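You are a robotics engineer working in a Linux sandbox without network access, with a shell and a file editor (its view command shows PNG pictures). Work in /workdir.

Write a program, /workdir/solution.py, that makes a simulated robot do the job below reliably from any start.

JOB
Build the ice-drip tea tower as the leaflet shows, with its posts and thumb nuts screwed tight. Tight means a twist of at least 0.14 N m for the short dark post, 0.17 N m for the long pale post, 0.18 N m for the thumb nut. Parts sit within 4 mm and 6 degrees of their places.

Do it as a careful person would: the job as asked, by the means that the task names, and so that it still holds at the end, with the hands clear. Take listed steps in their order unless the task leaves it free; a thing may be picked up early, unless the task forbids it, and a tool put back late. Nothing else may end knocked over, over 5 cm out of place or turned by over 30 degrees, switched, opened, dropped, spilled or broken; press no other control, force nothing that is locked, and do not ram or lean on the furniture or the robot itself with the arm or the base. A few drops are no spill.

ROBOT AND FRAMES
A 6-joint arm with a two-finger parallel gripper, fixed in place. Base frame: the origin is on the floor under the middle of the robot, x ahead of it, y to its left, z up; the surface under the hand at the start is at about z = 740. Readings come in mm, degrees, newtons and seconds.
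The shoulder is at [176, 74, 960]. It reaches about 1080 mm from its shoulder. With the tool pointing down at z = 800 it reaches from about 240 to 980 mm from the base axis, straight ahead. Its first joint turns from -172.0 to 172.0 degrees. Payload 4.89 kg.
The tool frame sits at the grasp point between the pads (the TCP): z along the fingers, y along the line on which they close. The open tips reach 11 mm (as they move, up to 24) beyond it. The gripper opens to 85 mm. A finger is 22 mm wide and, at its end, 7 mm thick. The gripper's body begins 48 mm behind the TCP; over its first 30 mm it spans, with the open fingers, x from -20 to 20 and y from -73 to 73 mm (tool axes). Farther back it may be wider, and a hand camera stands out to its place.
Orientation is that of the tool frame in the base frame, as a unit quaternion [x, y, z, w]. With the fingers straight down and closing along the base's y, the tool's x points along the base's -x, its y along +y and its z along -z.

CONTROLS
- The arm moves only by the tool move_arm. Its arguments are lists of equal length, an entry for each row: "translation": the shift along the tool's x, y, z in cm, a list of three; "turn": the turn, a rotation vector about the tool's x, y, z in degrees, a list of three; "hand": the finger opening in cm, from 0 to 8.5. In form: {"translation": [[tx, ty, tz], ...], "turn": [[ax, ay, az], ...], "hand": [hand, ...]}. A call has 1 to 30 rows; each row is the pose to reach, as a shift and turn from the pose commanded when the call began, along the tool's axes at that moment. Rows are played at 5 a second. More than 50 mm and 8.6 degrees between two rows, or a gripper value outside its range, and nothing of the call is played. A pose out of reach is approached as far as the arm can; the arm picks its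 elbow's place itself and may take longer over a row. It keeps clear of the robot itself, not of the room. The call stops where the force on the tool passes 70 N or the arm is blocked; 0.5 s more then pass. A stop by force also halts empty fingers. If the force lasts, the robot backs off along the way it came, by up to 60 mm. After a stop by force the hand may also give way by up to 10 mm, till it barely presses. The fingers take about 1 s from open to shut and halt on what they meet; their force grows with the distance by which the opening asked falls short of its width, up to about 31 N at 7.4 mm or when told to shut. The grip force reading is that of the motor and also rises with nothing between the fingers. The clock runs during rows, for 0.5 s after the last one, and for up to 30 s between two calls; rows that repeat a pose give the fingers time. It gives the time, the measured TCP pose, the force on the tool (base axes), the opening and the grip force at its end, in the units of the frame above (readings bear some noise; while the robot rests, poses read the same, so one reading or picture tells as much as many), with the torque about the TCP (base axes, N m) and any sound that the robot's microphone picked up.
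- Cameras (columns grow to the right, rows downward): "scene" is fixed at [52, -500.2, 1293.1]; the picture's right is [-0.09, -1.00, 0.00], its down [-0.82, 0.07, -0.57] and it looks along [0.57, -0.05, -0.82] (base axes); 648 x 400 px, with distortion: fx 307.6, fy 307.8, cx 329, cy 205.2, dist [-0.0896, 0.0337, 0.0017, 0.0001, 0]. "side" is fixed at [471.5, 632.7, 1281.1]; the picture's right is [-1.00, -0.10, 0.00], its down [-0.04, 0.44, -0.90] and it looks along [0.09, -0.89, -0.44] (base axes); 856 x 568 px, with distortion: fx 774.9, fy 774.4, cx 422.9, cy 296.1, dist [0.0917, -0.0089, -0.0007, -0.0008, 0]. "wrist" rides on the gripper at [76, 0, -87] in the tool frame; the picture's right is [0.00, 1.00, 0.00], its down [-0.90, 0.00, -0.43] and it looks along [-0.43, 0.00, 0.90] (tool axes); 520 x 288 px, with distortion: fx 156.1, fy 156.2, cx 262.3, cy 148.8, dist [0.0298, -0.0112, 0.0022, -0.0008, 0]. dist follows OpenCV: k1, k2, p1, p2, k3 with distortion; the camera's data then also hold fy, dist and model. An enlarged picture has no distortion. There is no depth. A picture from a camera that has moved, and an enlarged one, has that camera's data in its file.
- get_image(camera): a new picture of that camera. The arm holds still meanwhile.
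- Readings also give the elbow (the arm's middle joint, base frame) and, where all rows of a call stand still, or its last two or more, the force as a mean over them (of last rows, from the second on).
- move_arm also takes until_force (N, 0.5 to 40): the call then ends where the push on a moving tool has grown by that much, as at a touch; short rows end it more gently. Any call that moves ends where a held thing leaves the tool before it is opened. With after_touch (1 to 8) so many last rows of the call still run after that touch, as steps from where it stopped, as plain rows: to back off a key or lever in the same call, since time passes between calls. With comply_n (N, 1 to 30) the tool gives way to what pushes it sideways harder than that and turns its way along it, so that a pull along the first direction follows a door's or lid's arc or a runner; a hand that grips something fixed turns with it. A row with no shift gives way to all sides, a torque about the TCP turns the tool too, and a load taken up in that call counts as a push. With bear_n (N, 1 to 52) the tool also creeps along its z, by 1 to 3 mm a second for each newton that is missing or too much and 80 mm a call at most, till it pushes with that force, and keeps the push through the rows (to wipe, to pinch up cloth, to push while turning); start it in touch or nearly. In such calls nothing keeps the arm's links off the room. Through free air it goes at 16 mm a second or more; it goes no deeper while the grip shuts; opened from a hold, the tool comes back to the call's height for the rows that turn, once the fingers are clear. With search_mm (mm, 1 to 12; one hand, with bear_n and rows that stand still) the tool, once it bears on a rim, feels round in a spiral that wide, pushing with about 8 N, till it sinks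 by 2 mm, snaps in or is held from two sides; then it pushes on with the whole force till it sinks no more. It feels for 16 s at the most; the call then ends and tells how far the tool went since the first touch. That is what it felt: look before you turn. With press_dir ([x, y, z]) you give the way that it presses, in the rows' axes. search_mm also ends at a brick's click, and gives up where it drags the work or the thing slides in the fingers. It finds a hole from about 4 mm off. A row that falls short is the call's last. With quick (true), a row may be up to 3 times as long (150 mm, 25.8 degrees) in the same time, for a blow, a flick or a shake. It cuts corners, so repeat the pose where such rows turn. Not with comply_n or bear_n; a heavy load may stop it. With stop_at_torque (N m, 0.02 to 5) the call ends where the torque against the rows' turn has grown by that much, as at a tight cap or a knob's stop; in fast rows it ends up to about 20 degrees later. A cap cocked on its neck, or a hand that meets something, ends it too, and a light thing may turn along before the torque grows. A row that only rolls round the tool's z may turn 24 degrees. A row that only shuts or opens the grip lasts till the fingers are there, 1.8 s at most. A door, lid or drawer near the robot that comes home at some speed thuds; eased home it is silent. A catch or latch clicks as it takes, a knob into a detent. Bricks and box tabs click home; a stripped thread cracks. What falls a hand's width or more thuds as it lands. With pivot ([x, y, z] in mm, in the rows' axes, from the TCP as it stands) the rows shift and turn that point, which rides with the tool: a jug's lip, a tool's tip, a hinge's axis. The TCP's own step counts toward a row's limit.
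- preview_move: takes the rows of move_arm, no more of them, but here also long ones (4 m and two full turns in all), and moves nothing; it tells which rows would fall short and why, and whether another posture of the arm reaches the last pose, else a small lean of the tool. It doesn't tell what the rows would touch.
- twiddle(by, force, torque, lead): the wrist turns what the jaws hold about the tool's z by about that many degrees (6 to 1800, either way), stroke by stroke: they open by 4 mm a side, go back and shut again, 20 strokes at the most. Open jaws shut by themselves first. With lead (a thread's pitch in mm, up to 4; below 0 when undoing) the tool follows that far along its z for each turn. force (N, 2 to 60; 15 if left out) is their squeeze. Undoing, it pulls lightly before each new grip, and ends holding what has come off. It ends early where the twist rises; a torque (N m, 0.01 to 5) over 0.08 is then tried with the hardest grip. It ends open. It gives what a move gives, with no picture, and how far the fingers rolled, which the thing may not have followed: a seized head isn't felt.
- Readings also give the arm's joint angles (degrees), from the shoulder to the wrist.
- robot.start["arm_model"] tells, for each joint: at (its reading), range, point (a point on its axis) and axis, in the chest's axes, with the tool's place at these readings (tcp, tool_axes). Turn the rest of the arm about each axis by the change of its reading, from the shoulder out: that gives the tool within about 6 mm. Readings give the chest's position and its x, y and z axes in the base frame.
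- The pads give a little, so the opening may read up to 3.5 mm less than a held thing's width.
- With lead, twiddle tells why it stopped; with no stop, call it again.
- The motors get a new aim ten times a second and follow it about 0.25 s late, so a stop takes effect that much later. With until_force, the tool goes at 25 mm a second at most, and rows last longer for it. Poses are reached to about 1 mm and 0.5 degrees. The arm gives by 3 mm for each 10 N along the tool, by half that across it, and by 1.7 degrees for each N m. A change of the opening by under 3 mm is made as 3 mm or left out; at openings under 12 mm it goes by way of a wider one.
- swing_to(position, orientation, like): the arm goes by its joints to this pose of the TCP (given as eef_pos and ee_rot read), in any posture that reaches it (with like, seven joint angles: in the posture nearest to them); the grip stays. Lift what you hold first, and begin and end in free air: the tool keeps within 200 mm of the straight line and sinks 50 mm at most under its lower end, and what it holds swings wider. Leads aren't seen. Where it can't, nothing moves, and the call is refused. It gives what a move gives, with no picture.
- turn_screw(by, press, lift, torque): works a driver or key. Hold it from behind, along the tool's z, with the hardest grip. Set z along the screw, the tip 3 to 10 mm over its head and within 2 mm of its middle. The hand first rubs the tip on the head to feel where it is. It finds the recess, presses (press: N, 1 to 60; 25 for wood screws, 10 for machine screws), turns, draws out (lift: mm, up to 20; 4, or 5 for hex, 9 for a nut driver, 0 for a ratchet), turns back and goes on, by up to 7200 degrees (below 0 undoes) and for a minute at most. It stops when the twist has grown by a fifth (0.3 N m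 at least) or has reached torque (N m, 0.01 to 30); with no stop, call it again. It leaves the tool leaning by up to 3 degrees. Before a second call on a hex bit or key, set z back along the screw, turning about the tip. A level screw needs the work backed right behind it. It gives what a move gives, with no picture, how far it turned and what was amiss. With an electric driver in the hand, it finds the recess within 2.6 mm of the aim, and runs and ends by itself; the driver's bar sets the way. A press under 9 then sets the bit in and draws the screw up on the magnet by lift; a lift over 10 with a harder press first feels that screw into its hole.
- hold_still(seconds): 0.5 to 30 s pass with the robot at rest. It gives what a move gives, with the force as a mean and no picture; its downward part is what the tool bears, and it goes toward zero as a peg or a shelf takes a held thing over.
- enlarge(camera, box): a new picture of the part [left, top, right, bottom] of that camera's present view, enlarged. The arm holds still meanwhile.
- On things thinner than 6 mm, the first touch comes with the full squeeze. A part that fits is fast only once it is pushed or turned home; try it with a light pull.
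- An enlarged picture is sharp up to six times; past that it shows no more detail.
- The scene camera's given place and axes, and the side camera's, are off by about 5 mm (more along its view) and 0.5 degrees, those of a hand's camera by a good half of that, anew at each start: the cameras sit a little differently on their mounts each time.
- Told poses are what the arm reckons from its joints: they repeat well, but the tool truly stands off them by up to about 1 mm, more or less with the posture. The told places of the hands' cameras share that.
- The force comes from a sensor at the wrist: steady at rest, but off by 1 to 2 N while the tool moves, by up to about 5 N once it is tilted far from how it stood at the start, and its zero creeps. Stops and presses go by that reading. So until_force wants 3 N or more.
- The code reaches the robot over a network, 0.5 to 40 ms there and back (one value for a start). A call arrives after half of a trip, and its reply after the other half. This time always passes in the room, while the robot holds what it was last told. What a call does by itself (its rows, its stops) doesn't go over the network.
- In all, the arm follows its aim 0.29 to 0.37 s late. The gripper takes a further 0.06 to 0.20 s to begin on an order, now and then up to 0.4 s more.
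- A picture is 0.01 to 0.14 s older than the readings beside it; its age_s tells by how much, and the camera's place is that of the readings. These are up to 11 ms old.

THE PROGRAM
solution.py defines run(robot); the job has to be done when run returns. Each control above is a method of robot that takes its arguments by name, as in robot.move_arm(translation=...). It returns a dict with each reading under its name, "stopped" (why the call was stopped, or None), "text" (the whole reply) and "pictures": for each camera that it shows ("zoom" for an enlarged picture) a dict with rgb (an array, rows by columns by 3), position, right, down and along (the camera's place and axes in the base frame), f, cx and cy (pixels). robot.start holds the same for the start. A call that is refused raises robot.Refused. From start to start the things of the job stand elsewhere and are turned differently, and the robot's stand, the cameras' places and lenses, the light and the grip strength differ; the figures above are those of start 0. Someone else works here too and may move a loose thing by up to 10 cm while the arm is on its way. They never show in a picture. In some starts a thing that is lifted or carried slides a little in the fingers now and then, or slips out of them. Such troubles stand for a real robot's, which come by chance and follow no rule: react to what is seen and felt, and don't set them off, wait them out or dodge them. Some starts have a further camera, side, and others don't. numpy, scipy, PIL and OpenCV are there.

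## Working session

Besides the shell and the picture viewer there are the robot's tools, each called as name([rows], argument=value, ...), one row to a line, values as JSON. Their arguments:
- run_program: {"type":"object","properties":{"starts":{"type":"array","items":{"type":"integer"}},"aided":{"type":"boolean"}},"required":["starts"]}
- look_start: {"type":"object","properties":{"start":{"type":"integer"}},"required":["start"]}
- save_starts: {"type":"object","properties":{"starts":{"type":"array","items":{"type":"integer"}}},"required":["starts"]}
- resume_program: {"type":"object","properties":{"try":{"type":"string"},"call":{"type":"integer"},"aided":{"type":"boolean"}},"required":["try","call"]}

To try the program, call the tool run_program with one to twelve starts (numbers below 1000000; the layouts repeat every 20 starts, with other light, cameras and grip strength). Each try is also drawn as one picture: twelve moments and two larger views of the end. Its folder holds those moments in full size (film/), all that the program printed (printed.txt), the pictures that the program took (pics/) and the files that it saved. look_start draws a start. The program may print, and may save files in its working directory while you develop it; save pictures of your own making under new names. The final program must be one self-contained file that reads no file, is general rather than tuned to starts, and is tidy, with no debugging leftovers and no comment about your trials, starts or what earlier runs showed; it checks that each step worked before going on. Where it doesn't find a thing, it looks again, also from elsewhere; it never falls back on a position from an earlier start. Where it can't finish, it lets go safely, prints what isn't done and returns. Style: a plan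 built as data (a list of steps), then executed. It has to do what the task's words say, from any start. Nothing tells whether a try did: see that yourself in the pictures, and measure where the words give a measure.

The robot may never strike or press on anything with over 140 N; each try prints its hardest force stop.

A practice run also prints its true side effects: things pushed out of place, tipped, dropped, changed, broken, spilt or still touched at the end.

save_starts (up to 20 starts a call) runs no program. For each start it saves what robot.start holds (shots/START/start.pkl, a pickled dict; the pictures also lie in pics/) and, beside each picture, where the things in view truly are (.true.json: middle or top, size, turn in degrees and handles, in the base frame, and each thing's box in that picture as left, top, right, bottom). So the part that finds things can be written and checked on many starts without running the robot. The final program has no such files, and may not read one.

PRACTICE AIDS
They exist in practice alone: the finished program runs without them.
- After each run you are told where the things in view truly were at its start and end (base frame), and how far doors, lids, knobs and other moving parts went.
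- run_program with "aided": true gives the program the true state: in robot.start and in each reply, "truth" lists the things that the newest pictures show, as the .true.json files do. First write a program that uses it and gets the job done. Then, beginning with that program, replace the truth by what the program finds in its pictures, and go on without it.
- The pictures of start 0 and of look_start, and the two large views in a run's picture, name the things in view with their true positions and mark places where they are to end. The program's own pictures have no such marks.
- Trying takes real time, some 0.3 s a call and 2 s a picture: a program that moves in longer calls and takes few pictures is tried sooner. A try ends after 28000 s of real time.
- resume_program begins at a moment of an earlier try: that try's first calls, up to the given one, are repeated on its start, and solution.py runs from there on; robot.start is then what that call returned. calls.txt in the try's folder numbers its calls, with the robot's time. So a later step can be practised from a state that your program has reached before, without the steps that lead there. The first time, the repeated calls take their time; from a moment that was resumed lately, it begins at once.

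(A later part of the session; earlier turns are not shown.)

```bash
cd /workdir && cat src/j_build.py src/z_dev.py dev_extra.py
```

```text
# ----------------------------------------------------------------------------
# The tower
# ----------------------------------------------------------------------------

class Step:
    """One part of the leaflet.

    It ends `height` above the table, on the part of the step `on`, and `offset` along the base from the middle.
    It first meets the tower `entry` above its seat. A part that is screwed meets its thread `thread` above its
    seat, and is tight with the twist `torque`.
    """

    def __init__(self, label, name, on, height, entry, offset=0.0, thread=0.0, torque=0.0):
        self.label, self.name, self.on = label, name, on
        self.height, self.entry, self.offset, self.thread, self.torque = height, entry, offset, thread, torque


PLAN = [
    Step('first dark post', 'dark post', 'base', 24, 10, STUD, 3.7, 0.14),
    Step('second dark post', 'dark post', 'base', 24, 10, -STUD, 3.7, 0.14),
    Step('beaker', 'beaker', 'base', 18, 6),
    Step('lower shelf', 'shelf', 'base', 102, 20),
    Step('first pale post', 'pale post', 'base', 112, 10, STUD, 3.7, 0.17),
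    Step('second pale post', 'pale post', 'base', 112, 10, -STUD, 3.7, 0.17),
    Step('lower ring', 'ring', 'lower shelf', 103, 9),
    Step('leaf funnel', 'leaf funnel', 'lower ring', 95, 26),
    Step('basket', 'basket', 'leaf funnel', 139, 28),
    Step('drip plate', 'plate', 'basket', 168, 7),
    Step('upper shelf', 'shelf', 'base', 206, 20),
    Step('first nut', 'nut', 'base', 216, 10, STUD, 7.4, 0.18),
    Step('second nut', 'nut', 'base', 216, 10, -STUD, 7.4, 0.18),
    Step('upper ring', 'ring', 'upper shelf', 207, 9),
    Step('ice funnel', 'ice funnel', 'upper ring', 199, 26),
    Step('lid', 'lid', 'ice funnel', 284, 7),
    Step('needle', 'needle', 'lid', 217, 84),
]
PITCH = 1.25
TORQUE_MARGIN = 1.45
SWINGS = (0, 0, 2.5, -2.5, 5, -5)   # how far a part that does not go in is next taken to have swung, unseen
ATTEMPTS = 5


class Builder(Handler):
    """Carries out the steps, checks each, and recovers from mishaps."""

    def __init__(self, robot):
        super().__init__(robot)
        self.built = {}
        self.part = None    # the one that the present step works on

    def seat_of(self, step):
        base, under = self.built['base'], self.built[step.on]
        axis = apply(under.place, [step.offset, 0, under.shape.height])
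        return pose([axis[0], axis[1], TABLE + step.height], base.place[:3, :3])

    def tower_views(self, step):
        middle = self.seat_of(step)[:3, 3] * [0, 0, 1] + self.built['base'].place[:3, 3] * [1, 1, 0]
        return self.close_views(middle + Z * SHAPES[step.name].height / 2, (-70, 110), 160, 115)

    def locate_tower(self, step, views, slack):
        """Fits the tower as a whole to the pictures; tells whether they leave no doubt that it is there."""
        base, shape = self.built['base'], Shape()
        for member in self.built.values():
            shape.join(member.shape, inverse(base.place) @ member.place)
        shape.skin = base.shape.skin
        kind, pivot = Kind('base', base.kind.colour, 1, 360, (0,), shape=shape), pose(self.seat_of(step)[:3, 3])
        covers = solids_near(self.room.apart_from(*self.built.values()), base.middle)

        def fitted(place, slack):
            place = refine(shape, place, views, [slack, slack, 0, 0, 0, slack / 2], pivot, covers)
            return *support(shape, place, views, covers), place

        score, count, place = fitted(base.place, slack)
        if count < 40:
            return len(views) == 1
        starts = [self.finder.sweep(kind, nudged(base.place, base.place, [0, 0, 0, 0, 0, spin]), views, 18, 3, covers)
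                  for spin in range(-9, 10, 3)]
        other = fitted(max(starts, key=lambda start: start[1])[0], 3)
        if other[0] > score + 0.08:
            score, _, place = other
        if score < 0.36 and len(views) > 1:
            found = self.finder.candidates(kind, (0,), views, self.room.apart_from(*self.built.values()), (base.middle, 170))
            score, place = max([(score, place)] + [(t.score, t.place) for t in found], key=lambda pair: pair[0])
        if score >= 0.36:
            move = place @ inverse(base.place)
            for member in self.built.values():
                member.place = move @ member.place
        return score >= 0.36

    def check_tower(self, step):
        """Finds the tower from two sides, and from higher up if need be. Returns the pictures."""
        views = self.tower_views(step)
        if not self.locate_tower(step, views, 3):
            views = self.close_views(self.built['base'].middle + Z * step.height / 2, (-100, 0, 100), 300, 230)
            if not self.locate_tower(step, views, 3):
                raise Trouble('the tower is not to be seen')
        return views

    def choose(self, step):
        """Picks the step's part, the farthest while the tower is still low. Returns a grasp and a place on the way."""
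        loose = [part for part in self.room.named(step.name) if part not in self.built.values()]
        if not loose:
            self.take_stock(self.scan_table(), [KINDS[step.name]])
            loose = [part for part in self.room.named(step.name) if part not in self.built.values()]
        loose.sort(key=lambda part: (part is not self.part, -flat_distance(part.middle, self.kin.origin)))
        for self.part in loose:
            _, grasp, place = self.next_move(self.part, self.seat_of(step))
            if grasp is not None:
                return grasp, place
        raise Trouble(f'the hand finds no way to take a {step.name}' if loose else f'no {step.name} is to be seen')

    def fetch(self, step):
        """Takes a part for the step in such a way that it can be put in its place."""
        for _ in range(7):
            grasp, place = self.choose(step)
            if not self.take(grasp):
                self.find_again(self.part)
                continue
            self.expect_free(self.arm.move(shifted(self.arm.aim, Z * 34), step=12))
            if place is None:
                return
            self.park([place] + self.standing_places(self.part))
        raise Trouble(f'the {step.name} cannot be taken upright')

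    def aim(self, step):
        """Holds the part over its seat, and finds where it has to go from a picture of both."""
        for _ in range(3):
            seat = self.seat_of(step)
            tool = self.placing(self.held, self.hold, seat, self.width)[0]
            if tool is None:
                raise Trouble(f'the {step.name} cannot be put in as it is held')
            spin = inverse(seat) @ tool @ self.hold
            self.travel(shifted(tool, Z * (step.entry + 22)))
            if not self.locate_tower(step, [self.watch_load([seat[:3, 3]], 30)], 0.3):
                raise Trouble('the tower is not where it was')
            place = self.seat_of(step) @ spin
            if np.linalg.norm((place @ inverse(self.hold) - tool)[:3, 3]) < 9:
                return place
        raise Trouble(f'the {step.name} does not stay still in the fingers')

    def insert(self, step):
        """Lowers the held part into its seat or onto its thread, feeling for the hole where it meets a rim."""
        part, limit = self.held, np.clip(step.entry - 3, step.thread + 1.3, 12)

        def proud():
            self.watch_load()
            return part.place[2, 3] - TABLE - step.height

        for swing in SWINGS:
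            tool = self.aim(step) @ inverse(nudged(self.hold, PINCH, [0, 0, 0, 0, swing, 0]))
            self.expect_free(self.arm.move(shifted(tool, Z * (step.entry + 10))))
            self.lower(tool, step.entry)
            height = proud()
            if height > limit and abs(height - step.entry) < 3.5 and part.tilt < 2.5 and step.name != 'needle':
                self.arm.play([self.arm.aim] * 3, bear_n=5, search_mm=3, press_dir=(-self.arm.aim[2, :3]).tolist())
                height = proud()
            if step.thread - 3.5 < height <= limit and part.tilt < 4.5:
                return
        raise Trouble(f'the {step.name} does not go into its place')

    def fit_member(self, part, views, starts, slack):
        """How well the pictures bear out the part near one of these places, and its place there."""
        covers = solids_near(self.room.apart_from(part), part.middle)
        places = [refine(part.shape, start, views, slack, covers=covers) for start in starts]
        return max(((support(part.shape, place, views, covers)[0], place) for place in places), key=lambda fit: fit[0])

    def screw(self, step, part):
        """Turns the post or nut down its thread till it is tight."""
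        grip, place = GRIPS[step.name], pose(part.place[:3, 3], turn(Z * bearing(part.place[:3, 0])))
        view = self.camera.frame(part.corners, 10)
        score, place = self.fit_member(part, [view], [place], [1, 1, 0.5, 0, 0, 3 * (part.kind.symmetry > 0)])
        if score < 0.3:
            raise Trouble(f'the {step.name} has not stayed on its stud')
        over, axes = grip.station + tip_reach(grip.width) - grip.depth, hand_axes(bearing(self.arm.aim[:3, 0]))
        sunk, stalls = 0.0, 0
        while stalls < 2 and sunk < step.thread + 4:
            tool = pose([*place[:2, 3], TABLE + step.height + max(0.0, step.thread - sunk) + over], axes)
            self.expect_free(self.arm.move(self.arm.corrected(tool)))
            rolled, tight = self.arm.twiddle(by=1800, force=20, torque=TORQUE_MARGIN * step.torque, lead=PITCH)
            sunk, stalls = sunk + PITCH * rolled / 360, stalls + (rolled < 90)
            if tight and sunk > 0.8 * step.thread:
                return
        for _ in range(int(min(sunk, step.thread) / 3) + 1):
            self.arm.twiddle(by=-1800, force=20, lead=-PITCH)
        raise Trouble(f'the {step.name} does not screw tight')

    def inspect(self, step, part):
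        """Checks in new pictures that the part sits in its seat. Returns the shift that would centre it there."""
        views = self.check_tower(step)
        seat, covers = self.seat_of(step), solids_near(self.room.apart_from(part), part.middle)
        turns = range(0, 60, 10) if step.torque and part.kind.symmetry else (0,)
        starts = [pose(seat[:3, 3], turn(Z * (bearing(part.place[:3, 0]) + extra))) for extra in turns]
        starts.append(self.finder.sweep(part.kind, starts[0], views, 6, 1.5, covers)[0])
        score, level = self.fit_member(part, views, starts, [2, 2, 0, 0, 0, 4 * (part.kind.symmetry > 0)])
        free = self.fit_member(part, views, [shifted(level, Z * up) for up in (0, 4, 8)], [2, 2, 4, 3, 3, 0])
        part.place = free[1] if free[0] > score + 0.12 and not step.torque else level
        off = apply(self.built['base'].place, [step.offset, 0, step.height + part.shape.height / 2]) - part.middle
        if not step.torque and (max(score, free[0]) < 0.3 or abs(off[2]) > 3 or np.hypot(*off[:2]) > 6 or part.tilt > 5):
            raise Trouble(f'the {step.name} does not sit in its place')
        part.place = level
        return apply(self.built['base'].place, [step.offset, 0, step.height]) - level[:3, 3]

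    def centre(self, step, part, shift):
        """Shifts a seated part within its play."""
        grasp = self.direct_grasp(part, self.seat_of(step))[0]
        if grasp is not None and self.take(grasp):
            self.arm.move(shifted(self.arm.aim, shift), step=1)
            self.let_go()
        self.rise()

    def put(self, step):
        self.fetch(step)
        part = self.held
        self.insert(step)
        self.let_go()
        if step.torque:
            self.screw(step, part)
        self.rise()
        shift = self.inspect(step, part)
        if np.linalg.norm(shift) > 2.5 and not step.torque:
            self.centre(step, part, shift)
            shift = self.inspect(step, part)
        part.place = shifted(part.place, shift * (1.0 if step.torque else 0.4))
        self.built[step.label] = part

    def free_hand(self):
        """Sets down what the hand still holds, and lifts it clear."""
        part = self.held
        if part is not None and self.arm.gripping:
            self.park(self.standing_places(part))
            return
        if part is not None:
            part.place, self.held, self.hold = self.arm.tool @ self.hold, None, None
            part.place = shifted(part.place, Z * min(0, needed_rise(part.corners, self.room.apart_from(part), 0, 0)))
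        self.arm.play([self.arm.aim], self.arm.opening + 12)
        self.rise()

    def recover(self, step):
        """Frees the hand after a mishap, and finds the tower and the step's part again."""
        self.free_hand()
        self.check_tower(step)
        if self.part in self.room.things:
            near = flat_distance(self.part.middle, self.seat_of(step)[:3, 3]) < 40
            self.find_again(self.part, [shifted(self.seat_of(step), Z * step.thread)] * near)

    def carry_out(self, step):
        """Does the step, trying again after mishaps. Tells whether it is done."""
        self.part = None
        for attempt in range(ATTEMPTS):
            try:
                if attempt:
                    self.recover(step)
                self.put(step)
                return True
            except (Trouble, self.robot.Refused) as trouble:
                print(f'{step.label}: {trouble}')
        return False

    def begin(self):
        """Looks the table over, again if need be. Tells whether the base was found."""
        for _ in range(2):
            try:
                self.built['base'] = self.survey()
                return True
            except (Trouble, self.robot.Refused) as trouble:
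                print(f'survey: {trouble}')
        return False

    def withdraw(self):
        try:
            self.free_hand()
            self.expect_free(self.arm.move(shifted(self.arm.aim, Z * 20)))
        except (Trouble, self.robot.Refused) as trouble:
            print(f'withdrawing: {trouble}')


def run(robot):
    builder = Builder(robot)
    if builder.begin():
        for step in PLAN:
            if not builder.carry_out(step):
                break
    builder.withdraw()
    left = [step.label for step in PLAN if step.label not in builder.built]
    print('Not done: ' + ', '.join(left) if left else 'The tower is built, its posts and nuts screwed tight.')


# ---------------- development hooks (not part of the final program) ----------------
import pickle, time, traceback, os
np.set_printoptions(precision=2, suppress=True, linewidth=200)
_log = open('log.txt', 'w')
_S = dict(calls=0, pics=0, t=0.0, b=None, depth=0, truth=None)
def LOG(*a):
    print(f"[{_S['t']:6.1f} c{_S['calls']} p{_S['pics']}]" + ' ' * _S['depth'], *a, file=_log, flush=True)
def P6(T):
    return f"{T[:3,3].round(1)} r{turn_vector(T).round(1)}"
def brief(x):
    if isinstance(x, Thing): return f"<{x.name} {x.middle.round(1)} tilt{x.tilt:.0f} s{x.score:.2f}>"
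    if isinstance(x, Grasp): return f"<grasp {x.part.name} yaw{x.yaw:.0f} lean{x.lean} skew{x.skew:.0f} open{x.opening:.0f} along{x.along}>"
    if isinstance(x, Step): return x.label
    if isinstance(x, View): return f"view{getattr(x,'number','')}"
    if isinstance(x, np.ndarray) and x.shape == (4, 4): return f"T{x[:3,3].round(1)}"
    if isinstance(x, (tuple, list)): return '(' + ','.join(brief(y) for y in x[:6]) + ')'
    if isinstance(x, float): return f"{x:.2f}"
    return str(x)
class _Robot:
    def __init__(self, robot):
        self._r = robot; self.start = robot.start; self.Refused = robot.Refused
    def __getattr__(self, name):
        f = getattr(self._r, name)
        def call(**k):
            r = f(**k); _S['calls'] += 1
            if r.get('truth'): _S['truth'] = r['truth']
            if 't' in r: _S['t'] = r['t']
            if name == 'enlarge': _S['pics'] += 1
            elif name == 'move_arm':
                o = {a: b for a, b in k.items() if a not in ('translation', 'turn', 'hand')}
                if o or r['stopped'] or r.get('sound') or abs(k['hand'][-1] - _S.get('hand', 0)) > 0.1 and len(k['hand']) == 1:
                    LOG('  . move', len(k['hand']), 'hand', round(k['hand'][-1] * 10, 1), o or '', (r['stopped'] or '').replace('the force on the tool changed by as much as was asked', 'TOUCH').split('; the commanded')[0], r.get('the tool went since the first touch', ''), np.array(r['eef_pos']), 'F', np.array(r['force']), 'op', r['opening'], r['gripper_force'], r.get('sound', '') or '')
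                _S['hand'] = k['hand'][-1]
            else: LOG('  .', name, k, ' | '.join(l for l in r['text'].split('\n') if not l.startswith(('ee_rot', 'joint', 'elbow', 'chest', 'gripper_f', 'force')))[:900])
            return r
        return call
def _trace(cls, *names):
    for name in names:
        def make(f, name):
            def g(self, *a, **k):
                LOG('>', name, *[brief(x) for x in a]); _S['depth'] += 1; t0 = time.process_time()
                try: r = f(self, *a, **k)
                finally: _S['depth'] -= 1
                dt = time.process_time() - t0
                if r is not None or dt > 3: LOG('<', name, brief(r), f'cpu{dt:.1f}' if dt > 1 else '')
                return r
            return g
        if hasattr(cls, name): setattr(cls, name, make(getattr(cls, name), name))
def _state():
    b = _S['b']
    return dict(things=[(t.name, t.place.copy(), t.score) for t in b.room.things], mount=b.camera.mount.copy(), tool=b.arm.tool.copy(), opening=b.arm.opening,
                held=None if b.held is None else b.room.things.index(b.held), hold=b.hold, built={k: b.room.things.index(v) for k, v in b.built.items()},
                grey=None if b.finder is None else b.finder.grey, bias=b.camera.bias.copy(), on_tool=b.camera.on_tool.copy(), truth=_S['truth'])
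_take = Camera.take
def take(self, box):
    v = _take(self, box); v.number = _S['pics']
    os.makedirs('views', exist_ok=True)
    pickle.dump(dict(told=v.told, f=v.f, centre=v.centre, rgb=cv2.imencode('.png', v.raw)[1], covers=v.covers, state=_state()), open(f'views/{v.number:03d}.pkl', 'wb'))
    return v
Camera.take = take
_init = View.__init__
def init(self, picture, *a):
    _init(self, picture, *a); self.raw = picture['rgb']
View.__init__ = init
_binit = Builder.__init__
def binit(self, robot):
    _binit(self, robot); _S['b'] = self
    if RESUME:
        st = pickle.load(open(RESUME, 'rb'))
        self.room.things += [Thing(KINDS[n], p, s) for n, p, s in st['things']]
        self.built = {k: self.room.things[i] for k, i in st['built'].items()}
        self.camera.mount[:] = st['mount']; self.camera.bias = st['bias']; self.camera.on_tool = st['on_tool']
        self.finder = Finder(st['grey'], np.unpackbits(st['cells'])[:GRID[..., 0].size].reshape(GRID.shape[:2]) > 0)
        self.survey = lambda: self.built['base']
        PLAN[:] = [s for s in PLAN if s.label not in self.built]
Builder.__init__ = binit
_put = Builder.carry_out
def put(self, step):
    st = _state(); st['cells'] = np.packbits(self.finder.cells)
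    pickle.dump(st, open(f"state_{_S['calls']}.pkl", 'wb'))
    if STOP == step.label: raise SystemError('dev stop')
    return _put(self, step)
Builder.carry_out = put
exec(open('/workdir/dev_extra.py').read())
_run = run
def run(robot):
    if RESUME:
        robot.start.update({k: v for k, v in pickle.load(open(os.path.dirname(RESUME) + '/start.pkl', 'rb')).items() if k not in robot.start or k in ('pictures', 'arm_model')})
    pickle.dump(dict(robot.start), open('start.pkl', 'wb'))
    _S['truth'] = robot.start.get('truth')
    try: _run(_Robot(robot))
    except Exception:
        LOG(traceback.format_exc()); print(traceback.format_exc()[-300:])
    if _S['b'] is not None: print('built', len(_S['b'].built) - 1, 't', _S['t'])
def true_of(part):
    c = [t for t in _S['truth'] or () if t['name'].endswith(part.name) and np.linalg.norm(t['centre'] - part.middle) < 25]
    return (f"TRUE d{(c[0]['centre'] - part.middle).round(1)} tilt{c[0]['tilt']}") if c else ''
_watch = Handler.watch_load
def watch(self, *a):
    h = self.hold.copy(); r = _watch(self, *a); c = apply(inverse(h), Z * 15)
    LOG('  track', brief(r), 'change', (apply(self.hold, c) - Z * 15).round(1), turn_vector(self.hold @ inverse(h))[:2].round(1), 'sup', brief(support(self.held.shape, self.held.place, [r], solids_near(self.room.apart_from(self.held), self.held.middle))[0]), f'z{self.held.place[2,3]-TABLE:.1f} tilt{self.held.tilt:.1f}', true_of(self.held)); return r
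Handler.watch_load = watch
_confirm = Handler.confirm
def confirm(self, part, *a):
    p = part.place.copy(); m = part.middle; r = _confirm(self, part, *a)
    LOG('  confirm', 'view%d' % _S['pics'], r, brief(part), 'moved', (part.middle - m).round(1), turn_vector(part.place @ inverse(p))[2].round(1), true_of(part)); return r
Handler.confirm = confirm
_ct = Builder.locate_tower
def ct(self, step, views, *a):
    p = self.built['base'].place.copy(); r = _ct(self, step, views, *a); b = self.built['base']
    LOG('  tower', brief(views), r, 'base moved', (b.place - p)[:2, 3].round(1), turn_vector(b.place @ inverse(p))[2].round(2), true_of(b)); return r
Builder.locate_tower = ct
_fm = Builder.fit_member
def fm(self, part, views, *a):
    r = _fm(self, part, views, *a); b = self.built['base']; t = Thing(part.kind, r[1])
    LOG('  member', brief(views), part.name, brief(r[0]), 'on base', apply(inverse(b.place), r[1][:3, 3]).round(1), f'tilt{t.tilt:.1f}', true_of(t)); return r
Builder.fit_member = fm
_sv = Scout.survey
def sv(self):
    r = _sv(self); LOG('mount', P6(self.camera.mount), 'bias', self.camera.bias)
    for t in self.room.things: LOG('   ', brief(t))
    return r
Scout.survey = sv
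_lo = Finder.locate
def lo(self, kind, views, *a):
    r = _lo(self, kind, views, *a); LOG('  locate', kind.name, brief(views), brief(r), true_of(r) if r else ''); return r
Finder.locate = lo
_tinit = Trouble.__init__
def tinit(self, *a):
    _tinit(self, *a); LOG('!! TROUBLE', *a)
Trouble.__init__ = tinit
_trace(Builder, 'put', 'take', 'park', 'screw', 'insert', 'choose', 'find_again', 'survey', 'scan_table', 'recover', 'centre', 'look_for')
if os.path.exists('/workdir/inject.py') and RESUME: exec(open('/workdir/inject.py').read())
```

```bash
cd /workdir && cat src/a_geom.py src/b_arm.py src/f_room.py src/g_eyes.py
```

```text
import collections
import functools
import itertools

import cv2
import numpy as np
from scipy import ndimage
from scipy.spatial.transform import Rotation

# ----------------------------------------------------------------------------
# Geometry: millimetres, degrees, 4 x 4 poses
# ----------------------------------------------------------------------------

X, Y, Z = np.eye(3)
TABLE = 740.0


def unit(v):
    v = np.asarray(v, float)
    return v / np.linalg.norm(v, axis=-1, keepdims=True)


def turn(vector):
    """Rotation matrix of a rotation vector in degrees."""
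    return cv2.Rodrigues(np.radians(np.asarray(vector, float)))[0]


def turn_vector(rotation):
    return Rotation.from_matrix(rotation[:3, :3]).as_rotvec(degrees=True)


def pose(position=(0, 0, 0), rotation=None):
    t = np.eye(4)
    t[:3, 3] = position
    if rotation is not None:
        t[:3, :3] = rotation
    return t


def inverse(t):
    return pose(-t[:3, :3].T @ t[:3, 3], t[:3, :3].T)


def apply(t, points):
    return np.asarray(points, float) @ t[:3, :3].T + t[:3, 3]


def shifted(t, vector):
    return pose(t[:3, 3] + vector, t[:3, :3])


def heading(angle):
    return np.array([np.cos(np.radians(angle)), np.sin(np.radians(angle)), 0.0])


def bearing(v):
    return float(np.degrees(np.arctan2(v[1], v[0])))


def wrap(angle, period=360.0):
    return (angle + period / 2) % period - period / 2


def angle_between(a, b):
    return float(np.degrees(np.arccos(np.clip(unit(a) @ unit(b), -1, 1))))


def flat_distance(a, b):
    return float(np.hypot(a[0] - b[0], a[1] - b[1]))


def hand_axes(yaw, lean=0.0):
    """Tool axes: fingers down, the camera facing `yaw`, the tips leaning that way by `lean`."""
    return turn(Z * yaw) @ turn(Y * (180.0 - lean))


# ----------------------------------------------------------------------------
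# The arm
# ----------------------------------------------------------------------------

class Kinematics:
    """Closed-form kinematics of the arm in its elbow-up posture, sized from the robot's own model."""

    def __init__(self, start):
        model = start['arm_model']
        points = np.array(model['point']) + start['chest position']
        side = np.array(model['axis'][1])
        self.origin = points[0]
        self.upper = np.linalg.norm(np.cross(points[3] - points[1], side))
        self.fore = np.linalg.norm(np.cross(points[4] - points[3], side))
        self.offset = (points[5] - points[0]) @ side
        self.elbow_offset = (points[3] - points[0]) @ side
        tcp = np.array(model['tcp']) + start['chest position']
        self.link = abs((tcp - points[5]) @ model['axis'][5])
        self.length = (tcp - points[5]) @ model['axis'][6]
        self.limits = np.array(model['range'])[[0, 1, 3, 4, 5, 6]]

    def forward(self, q):
        """The tool's pose, and the elbow and the three wrist joints' places."""
        swing = turn(Z * q[0])
        ahead, side = swing[:, 0], swing[:, 1]
        a, b = np.radians([q[1], q[1] + q[2]])
        elbow = self.origin + self.elbow_offset * side + self.upper * (np.sin(a) * ahead + np.cos(a) * Z)
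        first = elbow + self.fore * (np.sin(b) * ahead + np.cos(b) * Z)
        second = first + (self.offset - self.elbow_offset) * side
        pitched = swing @ turn(Y * (q[1] + q[2] - q[3]))
        third = second + self.link * pitched[:, 0]
        axes = pitched @ turn(X * (90 - q[4])) @ turn(Y * 180) @ turn(Z * q[5])
        return pose(third + self.length * axes[:, 2], axes), np.array([elbow, first, second, third])

    def solve(self, tool, margin=4.0):
        """Joint angles for a tool pose, or None where it is out of easy reach."""
        axis = tool[:3, 2]
        wrist = tool[:3, 3] - self.length * axis - self.origin
        radius = np.hypot(wrist[0], wrist[1])
        if radius < self.offset + 130:
            return None
        q0 = bearing(wrist) - np.degrees(np.arcsin(self.offset / radius))
        ahead, side = heading(q0), heading(q0 + 90)
        link = np.cross(axis, side)
        if np.linalg.norm(link) < 0.4:
            return None
        link = unit(link)
        pitch = np.degrees(np.arctan2(-link[2], link @ ahead))
        x, z = (wrist - self.link * link) @ ahead, (wrist - self.link * link)[2]
        bend = (x * x + z * z - self.upper ** 2 - self.fore ** 2) / (2 * self.upper * self.fore)
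        if abs(bend) > np.cos(np.radians(10 + 2 * margin)):
            return None
        q2 = np.arccos(bend)
        q1 = np.arctan2(x, z) - np.arctan2(self.fore * np.sin(q2), self.upper + self.fore * bend)
        q1, q2 = np.degrees([q1, q2])
        q4 = np.degrees(np.arccos(np.clip(axis @ side, -1, 1)))
        q = np.array([q0, q1, q2, q1 + q2 - pitch, q4, 0.0])
        q[5] = bearing(self.forward(q)[0][:3, :3].T @ tool[:3, 0])
        inside = np.all(q > self.limits[:, 0] + margin) and np.all(q < self.limits[:, 1] - margin)
        return q if inside else None


class Arm:
    """Moves the tool through absolute poses and keeps the latest readings."""

    def __init__(self, robot):
        self.robot = robot
        self.kin = Kinematics(robot.start)
        self.hand = float(min(robot.start['opening'], 85.0))
        self.note(robot.start)
        self.aim = self.tool.copy()

    def note(self, reply):
        self.tool = pose(reply['eef_pos'], Rotation.from_quat(reply['ee_rot']).as_matrix())
        self.opening = reply['opening']
        return reply

    def play(self, poses, hand=None, **options):
        """One call through these poses. Returns the reason for a stop, or None."""
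        if hand is not None:
            self.hand = float(np.clip(hand, 0, 85))
        steps = [inverse(self.aim) @ p for p in poses]
        reply = self.note(self.robot.move_arm(
            translation=[(s[:3, 3] / 10).tolist() for s in steps],
            turn=[turn_vector(s).tolist() for s in steps],
            hand=[self.hand / 10] * len(steps), **options))
        off = inverse(poses[-1]) @ self.tool
        astray = np.linalg.norm(off[:3, 3]) > 2.5 or np.linalg.norm(turn_vector(off)) > 1.0
        self.aim = self.tool.copy() if reply['stopped'] or astray or 'bear_n' in options else poses[-1]
        return reply['stopped']

    def follow(self, poses, hand=None, **options):
        """Plays any number of poses, in as many calls as it takes."""
        for first in range(0, len(poses), 20):
            stop = self.play(poses[first:first + 20], hand, **options)
            if stop:
                return stop
        return None

    @staticmethod
    def line(start, end, step=45.0, angle=8.0):
        shift, spin = end[:3, 3] - start[:3, 3], turn_vector(inverse(start) @ end)
        count = int(max(1, np.ceil(np.linalg.norm(shift) / step), np.ceil(np.linalg.norm(spin) / angle)))
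        return [pose(start[:3, 3] + shift * s, start[:3, :3] @ turn(spin * s))
                for s in np.arange(1, count + 1) / count]

    def arc(self, start, end):
        """Poses between two reachable ones, with all joints turning evenly."""
        a, b = self.kin.solve(start, -3.0), self.kin.solve(end, -3.0)
        if a is None or b is None:
            return self.line(start, end)
        count = 1
        while True:
            poses = [self.kin.forward(a + (b - a) * s)[0] for s in np.arange(1, count) / count] + [end]
            steps = [inverse(p) @ n for p, n in zip([start] + poses, poses)]
            size = max(max(np.linalg.norm(s[:3, 3]) / 47, np.linalg.norm(turn_vector(s)) / 8.2) for s in steps)
            if size <= 1 and np.abs(b - a).max() <= 12 * count:
                return poses
            count = max(count + 1, int(count * size))

    def move(self, target, hand=None, step=45.0, **options):
        return self.follow(self.line(self.aim, target, step), hand, **options)

    def twiddle(self, **options):
        """Turns what lies between the fingers. Returns how far they rolled, and whether the torque was reached."""
        reply = self.note(self.robot.twiddle(**options))
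        self.aim, self.hand = self.tool.copy(), self.opening
        return abs(reply['fingers rolled']), 'torque asked for' in (reply['stopped'] or '')

    @property
    def gripping(self):
        return self.opening > self.hand + 2.5

    def corrected(self, target):
        """The pose to ask for, so that the tool ends at the target despite its present error."""
        return pose(target[:3, 3] + (self.aim - self.tool)[:3, 3], self.aim[:3, :3] @ self.tool[:3, :3].T @ target[:3, :3])


# ----------------------------------------------------------------------------
# The hand's bulk, and keeping it clear of things
# ----------------------------------------------------------------------------

TRAVEL_LEVEL = TABLE + 128      # above every loose part, wherever it may have been put
UNDERSIDE = np.array([-Z] + [unit(heading(a) - Z * drop) for a in range(0, 360, 45) for drop in (0, 1)])


def tip_reach(opening):
    """How far the finger tips reach beyond the TCP."""
    return 24.0 - 57.15 * (0.9947 - np.sqrt(1 - (opening / 114.3 - 0.103) ** 2))


def box_points(low, high, spacing=10.0):
    lines = [np.linspace(a, b, 2 + int(abs(b - a) / spacing)) for a, b in zip(low, high)]
    points = np.stack(np.meshgrid(*lines), -1).reshape(-1, 3)
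    return points[np.any(np.isclose(points, low) | np.isclose(points, high), axis=1)]


def finger_boxes(opening):
    """The pad and the link behind it of one finger, as pairs of opposite corners in the tool frame."""
    half, tip = opening / 2, tip_reach(opening)
    return [((-11, half, tip - 38), (11, half + 8, tip)), ((-14, half + 2, tip - 62), (14, half + 30, tip - 36))]


@functools.lru_cache(maxsize=None)
def hand_points(opening):
    """Points on the pads, and on the rest of the hand with its camera, in the tool frame."""
    pad, link = (box_points(*box) for box in finger_boxes(opening))
    span = 66 + opening / 12
    knuckle = box_points((-20, opening / 2 + 8, -48), (20, span, -32))
    side = np.vstack([link, knuckle])
    body = [side, side * [1, -1, 1], box_points((-20, -span, -95), (20, span, -48), 12),
            box_points((-52, -16, -115), (-30, 16, -77), 12), box_points((60, -22, -115), (100, 22, -75), 12),
            box_points((38, -8, -125), (66, 8, -95), 12)]
    body += [np.c_[polygon(42, 16), np.full(16, z)] for z in range(-200, -80, 22)]
    return np.vstack([pad, pad * [1, -1, 1]]), np.vstack(body)


def hand_solids(tool, opening):
    """The parts of the hand that stand in its camera's way."""
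    knuckle = (-20, opening * 0.3 + 6, -75), (20, opening / 2 + 44, tip_reach(opening) - 54)
    solids = [prism_planes(rectangle(60, 146), -110, -62) @ inverse(tool)]
    for low, high in finger_boxes(opening) + [knuckle]:
        corners = rectangle(high[0] - low[0], high[1] - low[1]) + [0, (low[1] + high[1]) / 2]
        solids += [prism_planes(side * corners, low[2], high[2]) @ inverse(tool) for side in (1, -1)]
    return solids


def needed_rise(points, things, sideways, above):
    """How far the points must rise to keep these margins from the things and the table."""
    need = TABLE + above - points[:, 2].min()
    for thing in things:
        bound = np.hypot(thing.shape.radius, thing.shape.height / 2) + max(sideways, above) * 1.5
        near = points[np.hypot(*(points - thing.middle)[:, :2].T) < bound]
        for planes in thing.solids if len(near) else ():
            slope = np.where(np.abs(planes[:, 2]) < 1e-6, 1e-6, planes[:, 2])
            grown = planes[:, 3] - sideways * np.hypot(planes[:, 0], planes[:, 1]) - above * np.abs(slope)
            crossing = -(near @ planes[:, :3].T + grown) / slope
            top, bottom = crossing[:, slope > 0].min(1), crossing[:, slope < 0].max(1)
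            need = max(need, top[top > bottom].max(initial=-np.inf))
    return need


class Room:
    """The things as last seen, and the room that they leave for the arm."""

    def __init__(self, kin):
        self.kin = kin
        self.things = []

    def named(self, name):
        return [thing for thing in self.things if thing.name == name]

    def apart_from(self, *some):
        return [thing for thing in self.things if thing not in some]

    def arm_points(self, tool):
        """Points on the underside of the forearm and the wrist, or None where the pose is out of reach."""
        joints = self.kin.solve(tool, 1.0)
        if joints is None:
            return None
        elbow, first, second, third = self.kin.forward(joints)[1]
        centres = [np.linspace(elbow, first, 12)[3:], [third - 25 * tool[:3, 2], third + 25 * tool[:3, 2]]]
        centres += [np.linspace(a - 25 * unit(b - a), b, 6) for a, b in ((first, second), (second, third))]
        return (np.vstack(centres)[:, None] + 45 * UNDERSIDE).reshape(-1, 3)

    def fits(self, tool, opening, margin, part=None, carried=False):
        """Whether the hand can come straight down to this pose at the part, keeping a margin from all else."""
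        pads, body = (apply(tool, points) for points in hand_points(round(opening)))
        others, arm = self.apart_from(part), self.arm_points(tool)
        return (arm is not None and needed_rise(pads, others, min(margin, 8), 0.5) <= 0
                and needed_rise(body, others, margin, max(margin, 6)) <= 0
                and needed_rise(arm, others, margin + 10, margin + 8) <= 0
                and (carried or part is None or needed_rise(body, [part], 2, 2) <= 0))

    def travel_rise(self, tool, opening, part=None, hold=None, margin=18.0):
        """How far this pose lies under the height at which the hand and its load may travel."""
        points = np.vstack(hand_points(round(opening)))
        if part is not None:
            points = np.vstack([points, apply(hold, np.vstack([part.shape.corners, part.shape.samples[::3, 0]]))])
        points, arm = apply(tool, points), self.arm_points(tool)
        if arm is not None:
            points = np.vstack([points, arm])
        return max(needed_rise(points, self.apart_from(part), margin, margin), TRAVEL_LEVEL - points[:, 2].min())


# ----------------------------------------------------------------------------
# The hand camera
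# ----------------------------------------------------------------------------

class Camera:
    """Takes enlarged pictures with the hand camera, and keeps its calibration."""

    def __init__(self, robot, arm):
        self.robot, self.arm = robot, arm
        self.mount = np.eye(4)
        self.whole = View(robot.start['pictures']['wrist'], self.mount)
        self.on_tool = inverse(arm.tool) @ self.whole.told
        self.bias = np.zeros(3)

    def take(self, box):
        view = View(self.robot.enlarge(camera='wrist', box=box)['pictures']['zoom'], self.mount,
                    hand_solids(self.arm.tool, self.arm.opening))
        view.tool = self.arm.tool
        view.told[:3, 3] -= self.bias
        return view

    def frame(self, points, margin):
        """A picture that shows these points with a margin around them."""
        camera = self.arm.tool @ self.on_tool
        around = np.vstack([np.eye(3), -np.eye(3)]) * margin
        pixels = self.whole.project((np.reshape(points, (-1, 1, 3)) + around).reshape(-1, 3), camera)
        size = self.whole.size
        low, high = np.clip(pixels.min(0), 0, size), np.clip(pixels.max(0), 0, size)
        span = np.round(size * np.clip(((high - low) / size).max(), 1 / 6, 1))
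        corner = np.clip(np.round((low + high - span) / 2), 0, size - span)
        return self.take([int(v) for v in (*corner, *(corner + span))])

    def agree_with_arm(self, views):
        """Removes the fixed offset between the camera's told places and the tool's."""
        rows = np.vstack([np.hstack([view.tool[:3, :3], np.eye(3)[:, :2]]) for view in views])
        offsets = np.concatenate([view.told[:3, 3] - view.tool[:3, 3] for view in views])
        found = np.linalg.lstsq(rows, offsets, rcond=None)[0]
        self.on_tool[:3, 3], bias = found[:3], np.append(found[3:], 0.0)
        self.bias += bias
        for view in views:
            view.told[:3, 3] -= bias

    def footprint(self, tool, box, places):
        """Which of these places a picture of the box would show from this tool pose."""
        pixels = self.whole.project(places, tool @ self.on_tool)
        return np.all((pixels > np.add(box[:2], 14)) & (pixels < np.subtract(box[2:], 14)), -1)
```

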